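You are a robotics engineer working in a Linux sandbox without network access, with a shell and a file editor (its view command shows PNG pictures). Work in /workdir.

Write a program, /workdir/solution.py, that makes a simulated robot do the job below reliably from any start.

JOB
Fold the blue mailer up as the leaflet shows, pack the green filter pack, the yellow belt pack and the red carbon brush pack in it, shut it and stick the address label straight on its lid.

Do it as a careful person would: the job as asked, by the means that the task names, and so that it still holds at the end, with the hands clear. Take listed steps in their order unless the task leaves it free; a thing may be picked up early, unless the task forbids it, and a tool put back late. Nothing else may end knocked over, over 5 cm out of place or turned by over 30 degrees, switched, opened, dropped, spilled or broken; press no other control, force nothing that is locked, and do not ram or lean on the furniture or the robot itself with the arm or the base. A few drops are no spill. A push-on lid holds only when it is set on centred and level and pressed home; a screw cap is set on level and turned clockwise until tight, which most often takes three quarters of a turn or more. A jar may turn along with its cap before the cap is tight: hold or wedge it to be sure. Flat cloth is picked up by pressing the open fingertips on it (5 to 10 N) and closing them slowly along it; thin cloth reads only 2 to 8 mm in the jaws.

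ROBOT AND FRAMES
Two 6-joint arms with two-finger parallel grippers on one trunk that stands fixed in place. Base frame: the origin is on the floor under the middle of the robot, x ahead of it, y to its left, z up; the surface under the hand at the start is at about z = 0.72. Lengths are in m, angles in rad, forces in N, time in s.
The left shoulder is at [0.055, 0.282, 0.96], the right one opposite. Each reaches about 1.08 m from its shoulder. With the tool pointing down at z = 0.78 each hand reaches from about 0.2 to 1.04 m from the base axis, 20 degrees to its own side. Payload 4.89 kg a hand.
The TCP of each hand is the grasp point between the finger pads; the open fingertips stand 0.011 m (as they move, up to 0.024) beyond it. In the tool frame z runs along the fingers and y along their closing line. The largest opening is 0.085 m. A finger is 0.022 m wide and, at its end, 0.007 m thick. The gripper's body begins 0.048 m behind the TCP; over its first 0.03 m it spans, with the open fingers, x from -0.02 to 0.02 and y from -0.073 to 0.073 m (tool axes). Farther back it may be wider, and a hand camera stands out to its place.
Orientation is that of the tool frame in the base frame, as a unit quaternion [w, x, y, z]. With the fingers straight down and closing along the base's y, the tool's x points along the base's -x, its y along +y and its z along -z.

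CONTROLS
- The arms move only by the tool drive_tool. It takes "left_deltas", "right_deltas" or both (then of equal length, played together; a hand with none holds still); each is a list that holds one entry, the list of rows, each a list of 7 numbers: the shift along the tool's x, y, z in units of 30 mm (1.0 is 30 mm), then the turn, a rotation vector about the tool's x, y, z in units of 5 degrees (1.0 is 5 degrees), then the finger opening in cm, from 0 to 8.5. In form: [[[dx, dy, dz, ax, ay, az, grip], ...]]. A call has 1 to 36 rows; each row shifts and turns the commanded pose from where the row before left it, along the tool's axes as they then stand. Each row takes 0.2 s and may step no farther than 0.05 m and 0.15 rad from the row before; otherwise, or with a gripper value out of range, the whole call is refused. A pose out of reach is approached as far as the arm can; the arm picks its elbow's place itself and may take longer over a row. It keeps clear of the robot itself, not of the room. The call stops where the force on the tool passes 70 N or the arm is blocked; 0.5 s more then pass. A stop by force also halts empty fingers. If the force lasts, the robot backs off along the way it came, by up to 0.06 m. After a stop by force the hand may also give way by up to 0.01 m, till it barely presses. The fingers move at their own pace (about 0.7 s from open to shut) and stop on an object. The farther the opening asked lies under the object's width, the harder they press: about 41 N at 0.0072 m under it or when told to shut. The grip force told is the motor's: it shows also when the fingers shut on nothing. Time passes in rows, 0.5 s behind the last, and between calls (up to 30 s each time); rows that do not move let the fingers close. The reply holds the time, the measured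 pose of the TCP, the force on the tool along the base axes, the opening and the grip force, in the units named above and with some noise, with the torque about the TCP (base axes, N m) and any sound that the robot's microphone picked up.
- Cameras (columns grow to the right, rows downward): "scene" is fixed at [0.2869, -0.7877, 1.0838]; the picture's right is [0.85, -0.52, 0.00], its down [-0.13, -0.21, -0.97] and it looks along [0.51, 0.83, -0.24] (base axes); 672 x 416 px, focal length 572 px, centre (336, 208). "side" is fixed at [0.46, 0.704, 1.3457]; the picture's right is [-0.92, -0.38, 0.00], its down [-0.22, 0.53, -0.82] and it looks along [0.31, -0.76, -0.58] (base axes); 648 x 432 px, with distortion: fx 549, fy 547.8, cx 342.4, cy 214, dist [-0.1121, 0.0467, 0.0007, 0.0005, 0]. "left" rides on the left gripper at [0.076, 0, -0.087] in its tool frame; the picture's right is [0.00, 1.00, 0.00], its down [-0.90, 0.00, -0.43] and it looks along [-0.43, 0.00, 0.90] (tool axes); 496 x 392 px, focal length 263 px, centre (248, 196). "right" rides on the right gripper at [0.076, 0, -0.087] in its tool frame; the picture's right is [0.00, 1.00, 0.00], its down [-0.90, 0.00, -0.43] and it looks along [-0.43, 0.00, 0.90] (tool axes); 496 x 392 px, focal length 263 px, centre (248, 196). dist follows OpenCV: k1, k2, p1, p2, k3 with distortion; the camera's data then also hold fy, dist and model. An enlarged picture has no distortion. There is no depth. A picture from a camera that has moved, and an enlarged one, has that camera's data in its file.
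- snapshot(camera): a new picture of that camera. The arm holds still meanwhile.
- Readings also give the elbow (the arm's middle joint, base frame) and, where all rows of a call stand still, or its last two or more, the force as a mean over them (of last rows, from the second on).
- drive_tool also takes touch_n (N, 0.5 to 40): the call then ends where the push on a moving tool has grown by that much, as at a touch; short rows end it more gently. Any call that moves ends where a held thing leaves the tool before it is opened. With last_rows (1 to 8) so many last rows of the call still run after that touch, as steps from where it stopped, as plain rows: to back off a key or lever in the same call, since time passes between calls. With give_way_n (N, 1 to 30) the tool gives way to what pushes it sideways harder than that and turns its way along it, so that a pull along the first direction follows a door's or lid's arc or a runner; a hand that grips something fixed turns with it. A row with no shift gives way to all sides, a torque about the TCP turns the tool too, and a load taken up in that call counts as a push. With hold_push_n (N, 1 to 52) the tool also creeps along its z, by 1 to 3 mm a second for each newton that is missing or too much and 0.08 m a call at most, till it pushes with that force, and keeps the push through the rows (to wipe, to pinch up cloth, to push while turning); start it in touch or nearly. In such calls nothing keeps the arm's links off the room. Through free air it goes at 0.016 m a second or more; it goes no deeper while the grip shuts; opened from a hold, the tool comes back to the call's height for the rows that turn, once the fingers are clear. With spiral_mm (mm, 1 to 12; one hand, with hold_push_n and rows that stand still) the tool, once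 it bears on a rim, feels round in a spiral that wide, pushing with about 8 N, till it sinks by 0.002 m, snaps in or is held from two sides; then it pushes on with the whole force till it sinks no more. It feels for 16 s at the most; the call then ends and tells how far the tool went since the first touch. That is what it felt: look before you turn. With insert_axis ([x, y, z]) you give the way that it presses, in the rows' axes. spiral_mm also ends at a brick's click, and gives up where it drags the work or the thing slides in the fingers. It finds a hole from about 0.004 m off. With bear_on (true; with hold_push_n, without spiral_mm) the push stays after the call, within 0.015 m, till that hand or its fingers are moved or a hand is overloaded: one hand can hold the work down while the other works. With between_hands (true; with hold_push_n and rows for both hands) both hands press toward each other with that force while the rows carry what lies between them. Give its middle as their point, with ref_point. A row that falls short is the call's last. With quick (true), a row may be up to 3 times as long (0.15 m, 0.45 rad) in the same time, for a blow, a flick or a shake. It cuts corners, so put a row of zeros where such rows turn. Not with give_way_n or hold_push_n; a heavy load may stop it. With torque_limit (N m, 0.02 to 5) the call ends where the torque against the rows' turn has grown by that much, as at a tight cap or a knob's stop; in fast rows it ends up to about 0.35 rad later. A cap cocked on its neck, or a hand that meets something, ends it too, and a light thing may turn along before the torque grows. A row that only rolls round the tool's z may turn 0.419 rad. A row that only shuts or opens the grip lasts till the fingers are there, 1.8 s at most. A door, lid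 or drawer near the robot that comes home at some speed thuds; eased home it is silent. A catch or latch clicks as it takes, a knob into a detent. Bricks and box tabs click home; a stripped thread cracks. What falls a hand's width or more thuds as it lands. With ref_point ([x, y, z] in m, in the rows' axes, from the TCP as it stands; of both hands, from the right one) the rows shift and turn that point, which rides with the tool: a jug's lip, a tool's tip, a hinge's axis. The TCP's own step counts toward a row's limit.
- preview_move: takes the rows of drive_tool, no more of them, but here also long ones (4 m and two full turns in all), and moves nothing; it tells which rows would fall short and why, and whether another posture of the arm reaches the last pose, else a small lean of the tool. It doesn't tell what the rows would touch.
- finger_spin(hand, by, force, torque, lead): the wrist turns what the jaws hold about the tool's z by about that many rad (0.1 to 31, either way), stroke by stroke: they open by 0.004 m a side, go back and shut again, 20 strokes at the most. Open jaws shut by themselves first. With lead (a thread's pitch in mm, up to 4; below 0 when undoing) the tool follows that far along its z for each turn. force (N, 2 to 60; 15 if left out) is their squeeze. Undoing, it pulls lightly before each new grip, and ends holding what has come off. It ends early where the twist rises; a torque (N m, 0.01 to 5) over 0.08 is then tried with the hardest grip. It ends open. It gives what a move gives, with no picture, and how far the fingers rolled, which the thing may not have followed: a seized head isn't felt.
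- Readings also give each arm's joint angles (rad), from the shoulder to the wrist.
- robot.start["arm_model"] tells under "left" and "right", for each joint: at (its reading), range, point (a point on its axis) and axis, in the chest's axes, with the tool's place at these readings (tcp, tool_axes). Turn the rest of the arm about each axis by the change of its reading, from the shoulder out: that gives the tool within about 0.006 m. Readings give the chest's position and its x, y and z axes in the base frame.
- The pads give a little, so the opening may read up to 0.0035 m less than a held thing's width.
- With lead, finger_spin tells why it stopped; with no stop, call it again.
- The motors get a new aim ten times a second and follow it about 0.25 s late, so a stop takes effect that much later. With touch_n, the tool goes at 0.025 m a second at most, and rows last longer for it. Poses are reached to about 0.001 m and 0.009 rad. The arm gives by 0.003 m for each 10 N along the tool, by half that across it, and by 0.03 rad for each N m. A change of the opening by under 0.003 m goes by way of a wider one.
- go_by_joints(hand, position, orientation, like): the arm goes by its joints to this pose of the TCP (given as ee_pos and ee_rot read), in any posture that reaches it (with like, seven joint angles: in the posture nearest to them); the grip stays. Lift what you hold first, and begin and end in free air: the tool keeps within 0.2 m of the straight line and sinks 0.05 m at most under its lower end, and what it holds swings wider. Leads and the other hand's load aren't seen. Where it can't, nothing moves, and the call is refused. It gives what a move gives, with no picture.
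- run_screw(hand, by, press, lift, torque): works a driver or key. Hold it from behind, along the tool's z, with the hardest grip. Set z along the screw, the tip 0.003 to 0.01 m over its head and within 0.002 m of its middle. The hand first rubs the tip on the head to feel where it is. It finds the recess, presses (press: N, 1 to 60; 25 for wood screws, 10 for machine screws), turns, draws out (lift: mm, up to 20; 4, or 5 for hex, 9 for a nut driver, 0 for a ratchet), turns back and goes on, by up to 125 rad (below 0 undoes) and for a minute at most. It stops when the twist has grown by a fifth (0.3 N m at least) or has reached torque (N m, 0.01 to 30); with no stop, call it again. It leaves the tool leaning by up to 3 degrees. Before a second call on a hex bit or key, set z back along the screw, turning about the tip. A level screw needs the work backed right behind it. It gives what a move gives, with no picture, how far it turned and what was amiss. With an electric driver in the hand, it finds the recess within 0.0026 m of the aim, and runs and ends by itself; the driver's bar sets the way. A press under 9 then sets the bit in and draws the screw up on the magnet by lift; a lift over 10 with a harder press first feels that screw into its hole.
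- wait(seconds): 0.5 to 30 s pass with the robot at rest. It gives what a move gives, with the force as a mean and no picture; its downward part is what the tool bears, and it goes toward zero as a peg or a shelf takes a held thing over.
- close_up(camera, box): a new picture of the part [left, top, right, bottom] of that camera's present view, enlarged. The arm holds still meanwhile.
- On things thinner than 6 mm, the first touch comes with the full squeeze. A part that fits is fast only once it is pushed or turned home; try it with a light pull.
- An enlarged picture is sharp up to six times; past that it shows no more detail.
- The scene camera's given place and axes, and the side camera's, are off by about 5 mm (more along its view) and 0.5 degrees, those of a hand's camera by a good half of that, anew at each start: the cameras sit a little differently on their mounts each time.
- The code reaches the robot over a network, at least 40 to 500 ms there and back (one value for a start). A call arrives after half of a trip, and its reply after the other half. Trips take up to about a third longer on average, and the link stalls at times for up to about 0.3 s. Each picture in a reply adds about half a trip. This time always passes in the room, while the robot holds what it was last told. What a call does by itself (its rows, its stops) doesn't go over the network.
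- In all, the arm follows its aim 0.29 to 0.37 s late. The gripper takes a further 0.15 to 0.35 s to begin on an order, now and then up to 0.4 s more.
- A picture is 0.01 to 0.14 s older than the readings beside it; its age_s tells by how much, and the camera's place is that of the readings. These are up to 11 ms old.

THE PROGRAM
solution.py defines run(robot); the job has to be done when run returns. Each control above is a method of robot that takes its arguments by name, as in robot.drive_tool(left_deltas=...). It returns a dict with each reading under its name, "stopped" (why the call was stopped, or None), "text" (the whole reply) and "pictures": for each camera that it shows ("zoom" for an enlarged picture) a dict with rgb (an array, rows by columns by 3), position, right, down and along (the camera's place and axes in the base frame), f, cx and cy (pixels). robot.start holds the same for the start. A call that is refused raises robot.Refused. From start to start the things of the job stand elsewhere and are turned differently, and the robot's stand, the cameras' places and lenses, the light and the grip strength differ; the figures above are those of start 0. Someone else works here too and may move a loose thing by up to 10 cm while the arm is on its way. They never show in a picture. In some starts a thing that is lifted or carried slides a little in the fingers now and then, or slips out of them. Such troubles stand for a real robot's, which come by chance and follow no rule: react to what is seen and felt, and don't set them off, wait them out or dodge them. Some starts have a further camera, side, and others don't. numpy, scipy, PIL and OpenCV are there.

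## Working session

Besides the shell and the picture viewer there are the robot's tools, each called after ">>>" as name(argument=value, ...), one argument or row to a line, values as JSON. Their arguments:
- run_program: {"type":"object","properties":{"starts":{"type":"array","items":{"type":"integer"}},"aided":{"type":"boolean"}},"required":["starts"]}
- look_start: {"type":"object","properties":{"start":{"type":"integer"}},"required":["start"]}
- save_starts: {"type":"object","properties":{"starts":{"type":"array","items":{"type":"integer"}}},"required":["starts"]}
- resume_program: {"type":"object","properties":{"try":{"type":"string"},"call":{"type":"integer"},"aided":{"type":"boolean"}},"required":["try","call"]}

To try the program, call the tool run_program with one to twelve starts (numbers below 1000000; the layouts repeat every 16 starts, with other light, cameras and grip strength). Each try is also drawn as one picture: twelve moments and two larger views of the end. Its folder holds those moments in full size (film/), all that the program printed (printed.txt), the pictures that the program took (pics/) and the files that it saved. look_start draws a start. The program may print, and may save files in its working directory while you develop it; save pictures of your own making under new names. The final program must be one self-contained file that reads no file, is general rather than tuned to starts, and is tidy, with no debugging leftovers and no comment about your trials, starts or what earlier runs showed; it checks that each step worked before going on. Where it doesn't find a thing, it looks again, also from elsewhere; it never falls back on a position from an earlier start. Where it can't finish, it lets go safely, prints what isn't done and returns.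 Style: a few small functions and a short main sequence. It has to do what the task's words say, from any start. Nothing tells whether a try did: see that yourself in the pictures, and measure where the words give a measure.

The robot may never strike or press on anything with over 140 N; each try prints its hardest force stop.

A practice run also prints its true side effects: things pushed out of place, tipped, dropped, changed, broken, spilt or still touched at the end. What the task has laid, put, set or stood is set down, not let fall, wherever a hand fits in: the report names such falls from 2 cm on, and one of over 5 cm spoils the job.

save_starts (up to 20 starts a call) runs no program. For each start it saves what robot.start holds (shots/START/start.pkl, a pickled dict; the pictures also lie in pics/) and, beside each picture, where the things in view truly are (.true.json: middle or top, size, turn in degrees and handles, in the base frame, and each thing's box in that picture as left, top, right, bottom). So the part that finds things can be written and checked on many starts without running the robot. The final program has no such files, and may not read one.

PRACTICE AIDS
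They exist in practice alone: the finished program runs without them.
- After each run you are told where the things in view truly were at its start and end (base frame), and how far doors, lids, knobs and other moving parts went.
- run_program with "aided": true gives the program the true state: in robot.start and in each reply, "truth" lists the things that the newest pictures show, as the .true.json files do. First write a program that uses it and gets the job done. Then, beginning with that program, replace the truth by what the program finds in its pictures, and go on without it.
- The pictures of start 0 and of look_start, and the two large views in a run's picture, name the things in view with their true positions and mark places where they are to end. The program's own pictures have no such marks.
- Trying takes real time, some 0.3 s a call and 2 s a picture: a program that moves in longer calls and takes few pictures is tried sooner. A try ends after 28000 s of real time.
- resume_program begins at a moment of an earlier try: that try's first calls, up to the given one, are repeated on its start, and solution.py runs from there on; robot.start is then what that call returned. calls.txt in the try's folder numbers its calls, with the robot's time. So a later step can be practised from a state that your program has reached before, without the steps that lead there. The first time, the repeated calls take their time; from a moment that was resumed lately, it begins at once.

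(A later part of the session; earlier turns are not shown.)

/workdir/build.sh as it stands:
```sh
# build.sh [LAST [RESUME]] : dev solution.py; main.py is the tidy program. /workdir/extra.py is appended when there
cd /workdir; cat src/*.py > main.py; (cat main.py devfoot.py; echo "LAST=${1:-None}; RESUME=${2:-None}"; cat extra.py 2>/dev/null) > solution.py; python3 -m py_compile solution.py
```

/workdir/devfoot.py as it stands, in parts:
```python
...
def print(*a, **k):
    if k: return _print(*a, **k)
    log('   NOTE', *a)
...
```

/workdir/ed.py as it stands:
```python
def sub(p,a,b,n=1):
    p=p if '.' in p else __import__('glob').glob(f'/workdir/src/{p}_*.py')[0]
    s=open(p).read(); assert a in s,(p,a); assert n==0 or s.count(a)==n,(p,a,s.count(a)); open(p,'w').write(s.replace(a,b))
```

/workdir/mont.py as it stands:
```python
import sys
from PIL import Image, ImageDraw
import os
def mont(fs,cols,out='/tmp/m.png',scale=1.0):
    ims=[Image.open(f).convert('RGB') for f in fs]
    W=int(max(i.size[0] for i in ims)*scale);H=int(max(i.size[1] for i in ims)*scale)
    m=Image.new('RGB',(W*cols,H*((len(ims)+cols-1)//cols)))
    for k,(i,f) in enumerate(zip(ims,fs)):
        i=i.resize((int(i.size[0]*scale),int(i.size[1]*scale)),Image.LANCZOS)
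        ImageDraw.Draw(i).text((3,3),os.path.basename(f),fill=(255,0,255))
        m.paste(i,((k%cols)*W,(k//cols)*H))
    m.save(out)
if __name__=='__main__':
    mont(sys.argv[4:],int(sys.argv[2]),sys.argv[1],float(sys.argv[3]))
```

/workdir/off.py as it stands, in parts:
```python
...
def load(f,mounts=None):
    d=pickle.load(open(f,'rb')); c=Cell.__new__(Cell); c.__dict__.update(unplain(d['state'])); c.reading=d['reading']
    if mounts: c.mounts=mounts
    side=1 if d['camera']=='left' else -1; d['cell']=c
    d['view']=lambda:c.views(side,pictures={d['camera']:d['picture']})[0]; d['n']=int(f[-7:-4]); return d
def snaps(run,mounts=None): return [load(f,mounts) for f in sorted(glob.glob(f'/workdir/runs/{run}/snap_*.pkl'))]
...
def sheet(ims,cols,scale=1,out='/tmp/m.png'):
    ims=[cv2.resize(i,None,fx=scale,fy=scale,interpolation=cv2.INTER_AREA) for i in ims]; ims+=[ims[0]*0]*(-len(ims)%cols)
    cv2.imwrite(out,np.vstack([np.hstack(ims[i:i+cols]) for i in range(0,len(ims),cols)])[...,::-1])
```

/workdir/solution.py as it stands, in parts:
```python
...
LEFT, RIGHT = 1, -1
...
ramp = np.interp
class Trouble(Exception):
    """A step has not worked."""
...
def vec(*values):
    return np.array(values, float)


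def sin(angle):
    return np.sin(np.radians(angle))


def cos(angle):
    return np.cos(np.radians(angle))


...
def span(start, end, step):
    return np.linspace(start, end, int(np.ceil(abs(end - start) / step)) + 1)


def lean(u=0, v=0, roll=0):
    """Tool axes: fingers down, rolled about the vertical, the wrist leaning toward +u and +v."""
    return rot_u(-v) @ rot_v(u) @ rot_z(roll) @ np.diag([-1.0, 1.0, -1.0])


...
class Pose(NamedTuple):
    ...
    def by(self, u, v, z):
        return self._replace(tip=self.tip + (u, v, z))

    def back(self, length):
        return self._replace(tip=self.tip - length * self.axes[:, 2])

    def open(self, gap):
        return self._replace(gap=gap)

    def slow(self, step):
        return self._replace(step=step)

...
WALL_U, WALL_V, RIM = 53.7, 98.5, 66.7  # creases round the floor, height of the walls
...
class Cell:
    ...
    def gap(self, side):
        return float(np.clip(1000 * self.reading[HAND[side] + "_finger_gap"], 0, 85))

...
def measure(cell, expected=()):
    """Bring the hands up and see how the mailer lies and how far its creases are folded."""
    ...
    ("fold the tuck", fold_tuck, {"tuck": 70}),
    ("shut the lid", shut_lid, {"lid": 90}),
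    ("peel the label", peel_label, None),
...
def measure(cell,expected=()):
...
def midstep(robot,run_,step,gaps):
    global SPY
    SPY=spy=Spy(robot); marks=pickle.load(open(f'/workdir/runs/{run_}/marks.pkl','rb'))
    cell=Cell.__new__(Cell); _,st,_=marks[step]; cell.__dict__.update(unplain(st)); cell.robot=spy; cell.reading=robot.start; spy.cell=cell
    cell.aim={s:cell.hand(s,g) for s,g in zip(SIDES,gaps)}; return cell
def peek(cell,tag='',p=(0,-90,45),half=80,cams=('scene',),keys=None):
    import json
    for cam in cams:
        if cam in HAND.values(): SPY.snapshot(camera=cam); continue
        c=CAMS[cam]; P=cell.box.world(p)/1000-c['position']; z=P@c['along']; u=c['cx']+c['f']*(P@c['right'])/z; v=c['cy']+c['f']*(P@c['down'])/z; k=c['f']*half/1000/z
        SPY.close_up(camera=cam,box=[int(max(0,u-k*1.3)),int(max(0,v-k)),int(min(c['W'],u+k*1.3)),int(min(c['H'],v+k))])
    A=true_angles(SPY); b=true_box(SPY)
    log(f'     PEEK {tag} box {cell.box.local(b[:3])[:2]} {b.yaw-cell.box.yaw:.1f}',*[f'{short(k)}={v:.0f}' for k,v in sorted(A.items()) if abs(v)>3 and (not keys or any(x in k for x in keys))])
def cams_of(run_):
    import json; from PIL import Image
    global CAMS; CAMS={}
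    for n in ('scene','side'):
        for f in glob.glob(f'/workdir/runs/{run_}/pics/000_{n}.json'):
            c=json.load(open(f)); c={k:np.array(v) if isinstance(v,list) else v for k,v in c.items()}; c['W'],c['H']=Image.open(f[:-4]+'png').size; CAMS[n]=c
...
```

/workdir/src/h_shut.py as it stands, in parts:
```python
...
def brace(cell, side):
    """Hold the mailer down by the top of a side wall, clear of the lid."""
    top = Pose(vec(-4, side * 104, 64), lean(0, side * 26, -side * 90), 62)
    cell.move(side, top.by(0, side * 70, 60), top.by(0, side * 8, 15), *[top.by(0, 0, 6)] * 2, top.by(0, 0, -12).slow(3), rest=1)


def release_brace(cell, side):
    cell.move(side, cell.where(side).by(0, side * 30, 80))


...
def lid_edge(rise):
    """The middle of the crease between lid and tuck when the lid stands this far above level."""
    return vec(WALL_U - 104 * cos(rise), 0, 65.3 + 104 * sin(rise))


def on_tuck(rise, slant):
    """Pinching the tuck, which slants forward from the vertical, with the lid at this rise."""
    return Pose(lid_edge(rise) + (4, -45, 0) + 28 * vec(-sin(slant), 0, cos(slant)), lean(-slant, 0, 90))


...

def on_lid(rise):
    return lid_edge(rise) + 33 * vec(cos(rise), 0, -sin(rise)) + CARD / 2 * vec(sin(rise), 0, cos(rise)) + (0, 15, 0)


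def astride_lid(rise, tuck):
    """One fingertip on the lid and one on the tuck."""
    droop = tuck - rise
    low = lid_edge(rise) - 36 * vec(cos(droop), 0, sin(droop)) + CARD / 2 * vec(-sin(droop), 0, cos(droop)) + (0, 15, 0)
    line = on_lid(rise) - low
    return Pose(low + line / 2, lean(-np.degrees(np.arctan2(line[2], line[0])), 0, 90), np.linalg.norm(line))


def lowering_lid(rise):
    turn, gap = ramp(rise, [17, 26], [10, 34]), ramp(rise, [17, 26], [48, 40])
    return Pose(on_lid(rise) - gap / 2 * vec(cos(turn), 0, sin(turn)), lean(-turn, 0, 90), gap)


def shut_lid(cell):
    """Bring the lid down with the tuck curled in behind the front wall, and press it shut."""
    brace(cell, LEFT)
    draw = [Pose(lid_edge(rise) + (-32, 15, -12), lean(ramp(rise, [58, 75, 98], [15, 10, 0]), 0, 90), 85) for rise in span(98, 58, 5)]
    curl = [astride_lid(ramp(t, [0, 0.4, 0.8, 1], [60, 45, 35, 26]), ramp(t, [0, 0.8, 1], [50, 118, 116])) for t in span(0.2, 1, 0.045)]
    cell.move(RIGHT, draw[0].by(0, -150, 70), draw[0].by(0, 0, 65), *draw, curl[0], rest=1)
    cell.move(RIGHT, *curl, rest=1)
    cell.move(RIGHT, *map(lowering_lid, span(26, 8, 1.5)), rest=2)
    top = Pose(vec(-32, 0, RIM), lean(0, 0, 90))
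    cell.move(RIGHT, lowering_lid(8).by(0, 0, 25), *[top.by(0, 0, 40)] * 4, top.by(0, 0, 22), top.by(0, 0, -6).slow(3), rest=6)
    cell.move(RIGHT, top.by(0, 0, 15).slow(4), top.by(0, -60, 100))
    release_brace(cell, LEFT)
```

View /tmp/m.png

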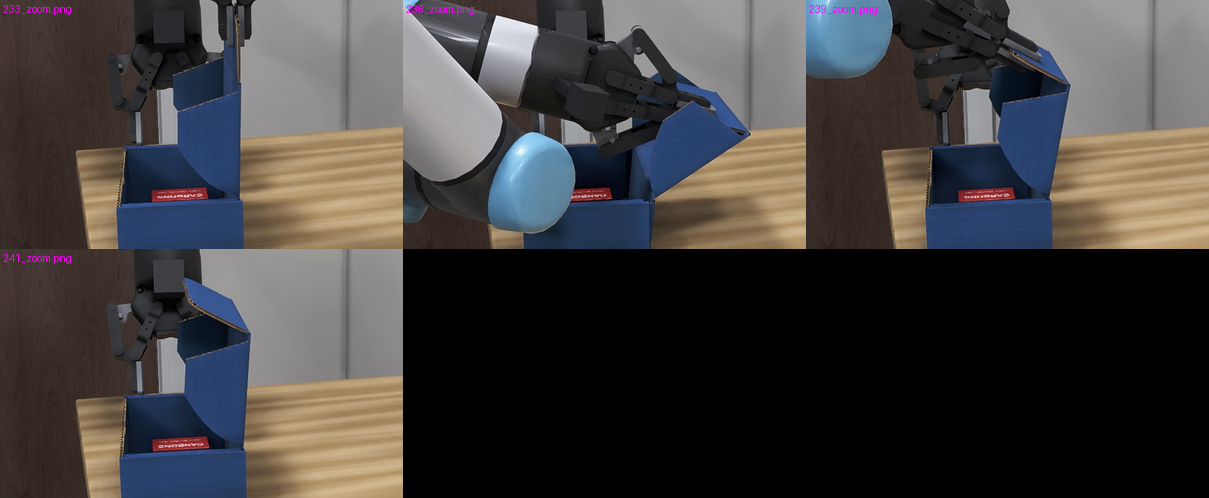

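```bash
cd /workdir
python3 - <<'E'
from ed import sub
s=open('src/h_shut.py').read()
a=s.index('def on_tuck'); b=s.index('def on_lid')
new='''def lid_rise(cell):
    return 180 - cell.angles["back"] - cell.angles.get("lid", 0)


def on_tuck(rise, slant=76):
    """Pinching the tuck, which slants forward from the vertical, with the lid at this rise."""
    return Pose(lid_edge(rise) + (3, -50, 0) + 28 * vec(-sin(slant), 0, cos(slant)), lean(-slant, 0, 90))


def fold_tuck(cell):
    """Turn the tuck forward, and tip the lid back to fold it far over."""
    rise = lid_rise(cell)
    slant = np.clip(cell.angles.get("tuck", 0) + 90 - rise, -10, 76)
    grip, free = on_tuck(rise, slant), on_tuck(90).open(30)
    turning = [on_tuck(ramp(t, [0, 0.5, 1], [rise, 112, 150]), ramp(t, [0, 0.7], [slant, 76])) for t in span(0, 1, 0.035)]
    brace(cell, LEFT)
    cell.move(RIGHT, grip.back(60).by(-70, -140, 0).open(60), grip.back(60).open(60),
              *map(grip.open, (60, 40, 25, 15, 8, 0, 0)), rest=2)
    if not 0.8 < cell.gap(RIGHT) < 6:
        raise Trouble("the tuck is not in the fingers")
    cell.move(RIGHT, *turning, rest=7)
    cell.move(RIGHT, *map(on_tuck, span(150, 85, 5)), *map(free.open, (0, 10, 20, 30, 30)),
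              free.back(50).slow(15), free.back(50).by(-10, -60, 60))
    release_brace(cell, LEFT)


'''
s=s[:a]+new+s[b:]
a=s.index('def shut_lid')
s=s[:a]+'''def tuck_lid_in(cell):
    """Bring the lid down with the tuck curled in behind the front wall."""
    draw = [Pose(lid_edge(rise) + (-30, 15, -12), lean(ramp(rise, [58, 75, 98], [15, 10, 0]), 0, 90), 85)
            for rise in span(max(lid_rise(cell), 55) + 6, 58, 5)]
    curl = [astride_lid(ramp(t, [0, 0.4, 0.8, 1], [60, 45, 35, 26]), ramp(t, [0, 0.8, 1], [50, 118, 116]))
            for t in span(0.2, 1, 0.045)]
    brace(cell, LEFT)
    cell.move(RIGHT, draw[0].by(0, -150, 70), draw[0].by(0, 0, 65), *draw, curl[0], rest=1)
    cell.move(RIGHT, *curl, rest=1)
    cell.move(RIGHT, *map(lowering_lid, span(26, 8, 1.5)), rest=2)
    cell.move(RIGHT, lowering_lid(8).by(0, 0, 25).slow(5), lowering_lid(8).by(0, -80, 100))
    release_brace(cell, LEFT)


def press_lid(cell):
    top = Pose(vec(-32, 0, RIM), lean(0, 0, 90))
    cell.move(RIGHT, top.by(0, -30, 80), top.by(0, 0, 45), top.by(0, 0, 25).slow(10), top.by(0, 0, -6).slow(3), rest=6)
    cell.move(RIGHT, top.by(0, 0, 15).slow(4), top.by(0, -60, 100))
'''
open('src/h_shut.py','w').write(s)
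sub('z','''    ("shut the lid", shut_lid, {"lid": 90}),''','''    ("tuck the lid in", tuck_lid_in, {"lid": 77, "tuck": 98}),
    ("press the lid shut", press_lid, {"lid": 90, "tuck": 90}),''')
E
cat > exp.py <<'E'
def run(robot):
    R='059_start14'; cell=midstep(robot,R,12,(85,85)); cams_of(R)
    P=lambda t:peek(cell,t,cams=('scene',),p=(10,0,100),half=110,keys=('lid','tuck','wing','back'))
    mv=cell.move
    def move(side,*a,**k):
        r=mv(side,*a,**k)
        if side==RIGHT: P('')
        return r
    fold_tuck(cell); measure(cell,{'tuck':70,'lid':0});  P('')
    cell.move=move
    tuck_lid_in(cell); measure(cell,{'tuck':98,'lid':77}); press_lid(cell);  measure(cell,{'tuck':90,'lid':90})
E
./build.sh; cat exp.py >> solution.py
```

```text
(no output)
```

>>> resume_program(
  try="059_start14",
  call=187,
  aided=true,
)

```text
start 14: the program ran to its end; ended at 615 s after 32 calls; force stops 0; side effects: none; picture: runs/066_start14/film.png
truly, at the start (base frame, m): blue mailer middle [0.732, 0.098, 0.721], turned -74.0 degrees; green filter pack middle [0.871, 0.426, 0.729], turned 87.0 degrees; blue mailer inside top [0.736, 0.099, 0.723], turned -74.0 degrees; yellow belt pack middle [0.669, 0.439, 0.728], turned -99.0 degrees; red carbon brush pack middle [0.819, 0.322, 0.729], turned 169.0 degrees; address label middle [0.771, -0.206, 0.795], turned -113.0 degrees; blue mailer right front ear middle [0.683, -0.038, 0.721], turned to -0.0 degrees (shut 90.0, open 0.0); blue mailer front wall middle [0.65, 0.076, 0.721], turned to 0.0 degrees (shut 90.0, open 0.0); blue mailer right outer wall middle [0.767, -0.027, 0.721], turned to -0.0 degrees (shut 90.0, open 0.0); blue mailer right wall top middle [0.776, -0.06, 0.721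], turned to 0.0 degrees (shut 90.0, open 0.0); blue mailer right inner wall middle [0.786, -0.093, 0.721], turned to 0.0 degrees (shut 90.0, open 0.0); blue mailer left inner wall middle [0.678, 0.29, 0.721], turned to 0.0 degrees (shut 90.0, open 0.0); label feeder middle [0.815, -0.225, 0.757], turned -113.0 degrees; blue mailer left wall top middle [0.688, 0.257, 0.721], turned to 0.0 degrees (shut 90.0, open 0.0); blue mailer left front ear middle [0.62, 0.19, 0.721], turned to -0.0 degrees (shut 90.0, open 0.0); blue mailer left outer wall middle [0.697, 0.224, 0.721], turned to -0.0 degrees (shut 90.0, open 0.0)
truly, at the end (base frame, m): blue mailer middle [0.649, 0.159, 0.721], turned -96.0 degrees; green filter pack middle [0.655, 0.163, 0.732], turned -6.0 degrees; yellow belt pack middle [0.645, 0.1, 0.731], turned 173.0 degrees; red carbon brush pack middle [0.659, 0.221, 0.732], turned 174.0 degrees; address label middle [0.771, -0.206, 0.795], turned -113.0 degrees; blue mailer right wall top middle [0.638, 0.065, 0.785], turned to 88.8 degrees (shut 90.0, open 0.0); blue mailer left wall top middle [0.66, 0.254, 0.785], turned to 90.2 degrees (shut 90.0, open 0.0); blue mailer left lid wing middle [0.66, 0.245, 0.76], turned to 91.1 degrees (shut 90.0, open 0.0); blue mailer right lid wing middle [0.64, 0.075, 0.76], turned to 94.4 degrees (shut 90.0, open 0.0); blue mailer right outer wall middle [0.638, 0.061, 0.753], turned to 89.6 degrees (shut 90.0, open 0.0); blue mailer left outer wall middle [0.66, 0.257, 0.753], turned to 89.6 degrees (shut 90.0, open 0.0); blue mailer right inner wall middle [0.639, 0.069, 0.754], turned to 90.6 degrees (shut 90.0, open 0.0); blue mailer left inner wall middle [0.659, 0.25, 0.754], turned to 89.2 degrees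 (shut 90.0, open 0.0); blue mailer lid middle [0.649, 0.159, 0.783], turned to 90.8 degrees (shut 90.0, open 0.0); blue mailer tuck flap middle [0.598, 0.165, 0.753], turned to 88.8 degrees (shut 90.0, open 0.0); blue mailer front wall middle [0.595, 0.165, 0.753], turned to 89.1 degrees (shut 90.0, open 0.0)
truly, parts that move: blue mailer right front ear turns from 90 (shut) to 0 (open) degrees: -0 at the start, -0 to -0 on the way, -0 at the end; blue mailer front wall turns from 90 (shut) to 0 (open) degrees: 0 at the start, 0 to 90.1 on the way, 89.1 at the end; blue mailer right outer wall turns from 90 (shut) to 0 (open) degrees: -0 at the start, -0 to 89.6 on the way, 89.6 at the end; blue mailer right wall top turns from 90 (shut) to 0 (open) degrees: 0 at the start, 0 to 89 on the way, 88.8 at the end; blue mailer right inner wall turns from 90 (shut) to 0 (open) degrees: 0 at the start, 0 to 90.6 on the way, 90.6 at the end; blue mailer left inner wall turns from 90 (shut) to 0 (open) degrees: 0 at the start, 0 to 89.2 on the way, 89.2 at the end; blue mailer left wall top turns from 90 (shut) to 0 (open) degrees: 0 at the start, 0 to 90.2 on the way, 90.2 at the end; blue mailer left front ear turns from 90 (shut) to 0 (open) degrees: -0 at the start, -0 to 89.5 on the way, 89.5 at the end
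```

```bash
cd /workdir; cut -c1-200 runs/066_start14/log.txt; python3 mont.py /tmp/m.png 4 0.5 runs/066_start14/pics/*zoom*.png
```

```text
#1 t=527 fold_tuck>brace:1005 L[ -2.9 105.9  62.4] F[-3.7  0.9 24.2] g64.1
#2 t=534 run>fold_tuck:1050 L[ -2.7 105.4  62.4] F[-2.1 -0.4 23.5] g64.1 R[ 54.2 -50.  197.5] F[-1.8 -0.   0.9] g2.6
#3 t=542 run>fold_tuck:1054 L[ -2.4 105.7  62. ] F[-1.4  0.2 23. ] g63.8 R[120.1 -49.9 129.5] F[4.1 2.9 6.2] g3.2
#4 t=543 run>fold_tuck:1054 L[ -2.4 105.7  62. ] F[-1.1 -0.1 23.4] g63.8 R[120.1 -50.  129.3] F[4.4 1.9 7.4] g3.2
#5 t=550 run>fold_tuck:1055 L[ -2.1 105.6  61.9] F[-1.1  0.6 22.7] g63.8 R[ -28.9 -106.3  247.2] F[ 0.3 -1.1  1.2] g30.1
#6 t=552 fold_tuck>release_brace:1009 L[ -2.6 117.1  77.3] F[ 0.4  1.2 -1.7] g61.8 stopped in row 2 (left hand): the held thing left the tool; the commanded pose is now the measured one
#7 t=553 fold_tuck>release_brace:1009 L[ -4.3 132.3 132.6] F[ 0.6  1.7 -0.9] g61.8
#8 t=557 measure>look_round:539 L[-41.3 182.9 256.1] F[0.1 0.3 0.7] g85.0 R[ -38.3 -181.2  254.9] F[-0.   0.4  0.3] g85.0
   measure 0.82 moved [ 0.8 -0.1] 0.6 z 719.5 ERR [ 0.6 -0.5] -0.1 F=107/90 B=88/-99 T=59/75 L=-6/-99 | 
     PEEK  box [ 0.6 -0.5] -0.1 LWg=91 RWg=94 T=75
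#12 t=566 tuck_lid_in>brace:1005 L[ -3.7 105.8  61.7] F[-4.2  0.  23.8] g63.6
#13 t=574 run>tuck_lid_in:1084 L[ -3.2 107.1  61.3] F[-2.4 -0.4 24.4] g63.3 R[-16.6  14.5 132.3] F[ 1.8 -1.6  0.8] g59.7
     PEEK  box [ 0.6 -0.5] -0.0 B=91 LBE=90 LWg=91 L=34 RWg=94 T=75
#15 t=580 run>tuck_lid_in:1085 L[ -3.3 107.1  61.1] F[-2.4 -0.3 23.6] g63.3 R[-27.2  14.6  86.9] F[-0.7  2.   2.6] g39.5
     PEEK  box [ 0.6 -0.5] -0.0 B=91 LWg=91 L=62 RWg=94 T=112
#17 t=585 run>tuck_lid_in:1086 L[ -3.2 107.2  61. ] F[-3.1  0.5 22.8] g63.3 R[-41.5  14.4  72.5] F[1.5 1.1 2.7] g47.9
     PEEK  box [ 0.6 -0.5] -0.0 B=91 LWg=91 L=80 RWg=94 T=98
#19 t=588 run>tuck_lid_in:1087 L[ -3.1 107.2  61.1] F[-2.   1.5 21.5] g63.3 R[-42.2 -64.3 171. ] F[ 0.2 -0.2 -0.4] g47.4
     PEEK  box [ 0.6 -0.5] -0.0 B=91 LWg=91 L=78 T=100
#21 t=590 tuck_lid_in>release_brace:1009 L[ -1.9 120.4  89.3] F[ 1.3  0.  -0.2] g61.2 stopped in row 2 (left hand): the held thing left the tool; the commanded pose is now the measured one
#22 t=592 tuck_lid_in>release_brace:1009 L[ -5.7 133.2 131.8] F[ 0.1  0.4 -0.3] g61.2
#23 t=596 measure>look_round:539 L[-41.  183.9 254.1] F[ 0.6 -0.2 -0.5] g84.8 R[ -41.3 -184.   254. ] F[ 0.3  0.5 -0.3] g85.0
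   measure 0.91 moved [0.7 0.1] -0.2 z 719.5 ERR [-0.1 -0.6] 0.1 F=108/90 B=91/-99 T=98/100 L=78/78 | 
#26 t=606 run>press_lid:1093 R[-31.8   0.2  62.7] F[-0.1 -0.8  6. ] g0.0
     PEEK  box [-0.1 -0.6] 0.2 B=91 LWg=91 L=91 RWg=94 T=88
#28 t=609 run>press_lid:1094 R[-32.5 -62.1 166.8] F[ 0.7  0.7 -0.6] g0.0
     PEEK  box [-0.1 -0.6] 0.2 B=91 LWg=91 L=91 RWg=94 T=89
#30 t=614 measure>look_round:539 L[-40.  185.2 255.1] F[0.3 0.2 0.2] g84.8 R[ -41.  -184.5  255.5] F[-1.4 -0.1  0.5] g85.0
   measure 0.86 moved [0.2 0.1] -0.0 z 719.5 ERR [-0.4 -0.8] 0.1 F=108/89 B=91/-99 T=90/89 L=90/91 | 
```

View /tmp/m.png

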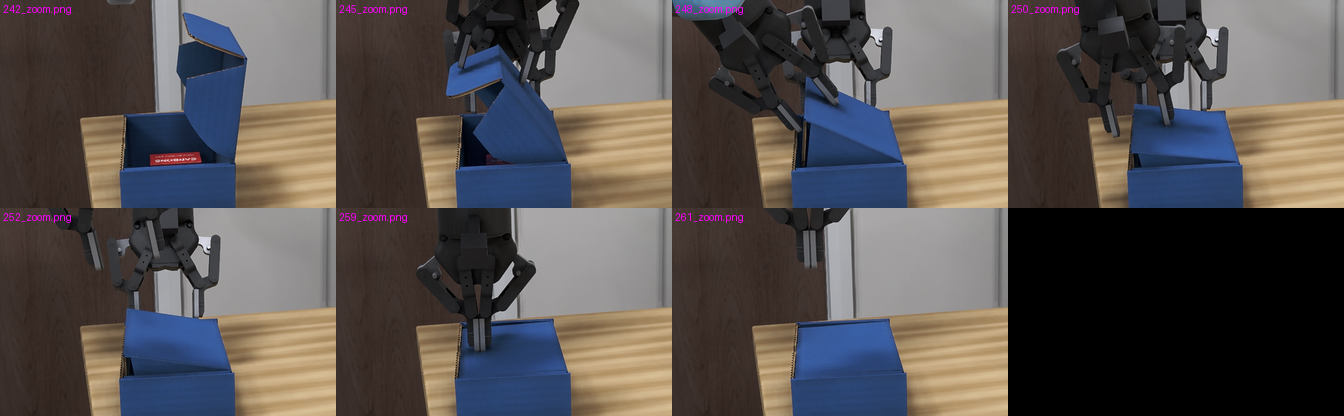

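```bash
cd /workdir
cat off.py; python3 - <<'E'
import pickle,glob
for r in ('059_start0','059_start14'):
    for f in sorted(glob.glob(f'/workdir/runs/{r}/snap_*.pkl')):
        d=pickle.load(open(f,'rb'))
        if 'look_round' not in d['tag']: print(r,f[-7:-4],d['tag'],d['camera'])
E
grep -n -A75 "STEP 9" runs/059_start0/log.txt | cut -c1-170 | head -60
```

```text
"""offline access to snapshots: views(run_dir) -> list of (n, tag, View, snap)"""
import sys, pickle, glob, os, time, numpy as np
exec(open('/workdir/main.py').read())
src=open('/workdir/devfoot.py').read(); exec(src[src.index('def short'):src.index('class Spy')]); exec(src[src.index('def state'):src.index('def run')])
exec(open('/workdir/extra.py').read().split('_measure=')[0])
np.set_printoptions(precision=1, suppress=True, linewidth=200)
def load(f,mounts=None):
    d=pickle.load(open(f,'rb')); c=Cell.__new__(Cell); c.__dict__.update(unplain(d['state'])); c.reading=d['reading']
    if mounts: c.mounts=mounts
    side=1 if d['camera']=='left' else -1; d['cell']=c
    d['view']=lambda:c.views(side,pictures={d['camera']:d['picture']})[0]; d['n']=int(f[-7:-4]); return d
def snaps(run,mounts=None): return [load(f,mounts) for f in sorted(glob.glob(f'/workdir/runs/{run}/snap_*.pkl'))]
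def pairs(S,key='measure'): return [(a,b) for a,b in zip(S,S[1:]) if b['n']==a['n']+1 and key in a['tag'] and a['camera']=='left' and b['camera']=='right']
class Tr:
    def __init__(s,*ds):
        s.n=0; s.T={t['name']:{**t,'n':0} for d in ds for t in d['truth'] or []}
def overlay(view,faces,col=(255,255,0)):
    im=(view.rgb*255).astype('u1').copy(); im[view.seen==0]//=2
    P=view.project(view.outline(faces)@np.vstack(faces))
    for p in P: cv2.circle(im,(int(p[0]),int(p[1])),1,col,-1)
    return im
def sheet(ims,cols,scale=1,out='/tmp/m.png'):
    ims=[cv2.resize(i,None,fx=scale,fy=scale,interpolation=cv2.INTER_AREA) for i in ims]; ims+=[ims[0]*0]*(-len(ims)%cols)
    cv2.imwrite(out,np.vstack([np.hstack(ims[i:i+cols]) for i in range(0,len(ims),cols)])[...,::-1])
059_start0 136 pick_pack>locate_pack:914 left
059_start0 139 pack_all>pick_pack:945 left
059_start0 149 attempt>pack_all:979 left
059_start0 151 pick_pack>locate_pack:914 left
059_start0 154 pack_all>pick_pack:945 left
059_start0 164 attempt>pack_all:979 left
059_start0 166 pick_pack>locate_pack:914 left
059_start0 169 pack_all>pick_pack:945 left
059_start0 178 attempt>pack_all:979 left
059_start0 221 peel_label>locate_label:1079 right
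059_start0 223 attempt>peel_label:1093 right
059_start0 226 attempt>peel_label:1097 right
059_start0 228 attempt>stick_label:1105 left
059_start0 229 attempt>stick_label:1105 right
059_start14 125 pick_pack>locate_pack:914 left
059_start14 128 pack_all>pick_pack:945 left
059_start14 138 attempt>pack_all:979 left
059_start14 140 pick_pack>locate_pack:914 left
059_start14 143 pack_all>pick_pack:945 left
059_start14 153 attempt>pack_all:979 left
059_start14 155 pick_pack>locate_pack:914 left
059_start14 158 pack_all>pick_pack:945 left
059_start14 167 attempt>pack_all:979 left
059_start14 225 peel_label>locate_label:1079 right
059_start14 227 attempt>peel_label:1093 right
059_start14 230 attempt>peel_label:1097 right
059_start14 232 attempt>stick_label:1105 left
059_start14 233 attempt>stick_label:1105 right
134:STEP 9 put the packs in (call 134)
135-#135 t=358 locate_pack>travel:905 L[ 25.6 294.8 151.3] F[0.3 0.1 0.7] g84.9
136-#137 t=360 pick_pack>travel:905 L[ 72.8 290.7  99.8] F[-0.9 -0.2  0.2] g70.1
137-#138 t=361 pack_all>pick_pack:944 L[ 71.9 290.7  43. ] F[-0.1  0.2 -0.7] g70.1
138-#140 t=364 pack_all>pick_pack:948 L[ 73.5 291.4   8.3] F[ 0.8  0.2 -0.6] g70.1
139-#141 t=366 pack_all>pick_pack:949 L[ 71.9 291.7  10.2] F[ 0.4  0.1 -0.6] g49.9
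140-#142 t=367 pack_all>pick_pack:951 L[ 71.7 290.7 106.8] F[ 0.9  0.2 -0.3] g49.9
141-#143 t=370 place_pack>travel:905 L[ -7.9 -17.8 107.2] F[-0.6 -0.2 -0.7] g49.9
142-#144 t=371 pack_all>place_pack:963 L[  5.1 -19.8  27.4] F[-0.1  0.4 -0.2] g49.9
143-#145 t=374 pack_all>place_pack:964 L[  4.9 -20.9  13.3] F[-0.1  0.4  0.7] g49.9 stopped in row 6 (left hand): the force on the tool changed by as much as was asked; t
144-#146 t=375 pack_all>place_pack:966 L[  6.5 -21.5  41.9] F[-0.3  0.1  0.4] g55.0
145-#147 t=378 pack_all>place_pack:969 L[ 3.1 19.9 38.2] F[ 0.5 -0.7 -0.5] g0.1
146-#148 t=380 pack_all>place_pack:970 L[-16.2  -1.5 120. ] F[ 0.3 -0.4  0.2] g80.2
147-#150 t=384 locate_pack>travel:905 L[191.5 199.7 151.1] F[-0.3 -0.4 -0.2] g85.0
148-#152 t=386 pick_pack>travel:905 L[237.4 189.6  98.9] F[ 0.2  0.  -0.4] g56.6
149-#153 t=388 pack_all>pick_pack:944 L[240.  191.   43.7] F[-0.5 -0.5  0.3] g56.6
150-#155 t=390 pack_all>pick_pack:948 L[240.6 190.    8.8] F[-0.4  0.2  1. ] g56.6
151-#156 t=392 pack_all>pick_pack:949 L[241.2 189.8   9.4] F[0.1 1.  0.4] g36.1
152-#157 t=394 pack_all>pick_pack:951 L[239.9 189.5 104.4] F[ 0.4 -0.9 -0.7] g36.1
153-#158 t=397 place_pack>travel:905 L[ -1.7  19.6 107. ] F[ 0.9 -0.3  0.2] g36.1
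154-#159 t=399 pack_all>place_pack:963 L[ 4.1 21.5 25.9] F[0.3 0.3 0. ] g36.1
155-#160 t=401 pack_all>place_pack:964 L[ 3.1 23.  12.5] F[-0.   0.1 -0.9] g36.1 stopped in row 6 (left hand): the force on the tool changed by as much as was asked; the 
156-#161 t=402 pack_all>place_pack:966 L[ 2.2 24.9 42.9] F[0.7 0.4 0. ] g40.9
157-#162 t=406 pack_all>place_pack:969 L[  3.2 -12.6  36.8] F[ 0.2 -0.3 -0.2] g0.0
158-#163 t=407 pack_all>place_pack:970 L[-15.2  -0.4 118.4] F[-0.1 -0.1 -0.2] g80.7
159-#165 t=411 locate_pack>travel:905 L[206.4 316.3 149.2] F[-0.1 -0.2  0.3] g85.0
160-#167 t=413 pick_pack>travel:905 L[253.7 312.9  98. ] F[ 0.1 -0.2 -0.8] g62.3
161-#168 t=415 pack_all>pick_pack:944 L[255.2 312.4  44.9] F[ 0.3 -0.3 -0.6] g62.3
162-#170 t=417 pack_all>pick_pack:948 L[253.9 312.6  11.1] F[-0.2  0.3 -1.4] g62.3
163-#171 t=420 pack_all>pick_pack:949 L[254.  312.4  10.3] F[ 0.2 -0.1 -0.6] g41.1
164-#172 t=421 pack_all>pick_pack:951 L[251.3 311.6 107.2] F[ 0.3 -0.2 -0.3] g41.1
165-#173 t=424 place_pack>travel:905 L[ -3.2   4.5 109.8] F[ 1.3 -0.8 -0.9] g41.1
166-#174 t=426 pack_all>place_pack:963 L[ 3.3  8.4 25.5] F[ 0.3  0.5 -0.1] g41.1
167-#175 t=428 pack_all>place_pack:964 L[ 2.   9.2 13. ] F[ 0.3 -0.2 -0.5] g41.1 stopped in row 6 (left hand): the force on the tool changed by as much as was asked; the 
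168-#176 t=430 pack_all>place_pack:966 L[ 1.9  9.1 42.6] F[-0.5  0.6 -0.9] g46.7
169-#177 t=431 pack_all>place_pack:970 L[-14.6  -0.4 119.6] F[-0.3 -0.4  0. ] g79.9
170-#179 t=434 measure>look_round:538 L[-40.7 185.7 254.5] F[0.2 0.4 0.6] g84.9 R[ -39.7 -185.2  255.8] F[ 0.3 -1.4 -0.5] g85.0
171-   measure 0.93 moved [0.2 0.1] 0.1 z 719.7 ERR [-0.  -0.3] -0.1 F=103/90 B=90/-99 RT=89/81 | 
172-   real 472
173-STEP 10 fold the left wing (call 181)
174-#182 t=440 fold_wing>grip_wall:721 R[-53.5 -47.7  33.7] F[0.2 0.1 1.1] g3.1
175-#183 t=448 attempt>fold_wing:1006 L[ 36.3  55.5 115.7] F[-1.2  0.5 -0.2] g0.0
176-#184 t=449 attempt>fold_wing:1006 L[ 36.3  55.5 115.8] F[-1.5 -0.2 -0.1] g0.0
177-#185 t=451 attempt>fold_wing:1007 L[-11.4 161.9 156.4] F[-0.5  0.8 -0.4] g0.0
178-#186 t=453 fold_wing>release_wall:728 R[-53.7 -68.3 101.1] F[-0.3 -0.  -0.8] g34.7
179-#187 t=456 measure>look_round:538 L[-39.8 186.1 254.5] F[-0.7 -0.5 -0.1] g84.9 R[ -39.2 -185.   254.1] F[0.2 0.4 0.4] g85.0
180-   measure 0.91 moved [-0.3 -0.9] 0.4 z 719.8 ERR [0.3 0.6] -0.4 F=104/90 B=90/-99 RT=89/81 RI=90/99 LWg=92/92 | 
181-   real 500
182-STEP 11 fold the right wing (call 189)
183-#190 t=464 fold_wing>brace:987 L[ -3.  104.1  63.2] F[-6.2  1.  25.9] g64.4
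184-#191 t=471 attempt>fold_wing:1006 L[ -2.2 105.1  62.7] F[-4.1  1.7 25.6] g64.0 R[ 33.4 -54.9 117.8] F[-1.4 -0.5  0. ] g0.0
185-#192 t=472 attempt>fold_wing:1006 L[ -2.1 105.1  62.7] F[-4.4  2.2 25.6] g64.0 R[ 33.4 -54.9 117.9] F[-0.2 -0.9 -0.5] g0.0
186-#193 t=475 attempt>fold_wing:1007 L[ -2.3 104.1  63. ] F[-3.3  0.  24.7] g64.0 R[ -15.1 -163.   158.1] F[0.  0.7 0. ] g0.0
187-#194 t=476 fold_wing>release_brace:991 L[ -4.8 117.   83.1] F[-1.5  0.4  1.3] g61.8 stopped in row 2 (left hand): the held thing left the tool; the commanded pose is 
188-#195 t=477 fold_wing>release_brace:991 L[ -3.1 134.7 130.5] F[-0.2 -0.9 -0.9] g61.8
189-#196 t=480 measure>look_round:538 L[-39.4 185.7 254.1] F[ 0.6  0.9 -0.5] g85.0 R[ -43.1 -184.1  254.9] F[ 0.5  0.8 -0.1] g85.0
190-   measure 0.94 moved [ 1.5 -0. ] 0.1 z 719.8 ERR [-0.2  0.7] -0.2 F=105/90 B=91/-99 RT=89/81 RWg=88/89 | 
191-   real 525
192-STEP 12 fold the tuck (call 198)
193-#199 t=487 fold_tuck>brace:987 L[ -3.4 102.8  63.5] F[-4.1  0.4 25.9] g63.4
```

```bash
cd /workdir; python3 - <<'E'
exec(open('off.py').read())
S={d['n']:d for d in snaps('059_start0')}
last=max(S)
sheet([S[n]['picture']['rgb'] for n in (149,164,178,180,181,221,223,226,228,229,last-1,last)],4,0.75)
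E
```

```text
(no output)
```

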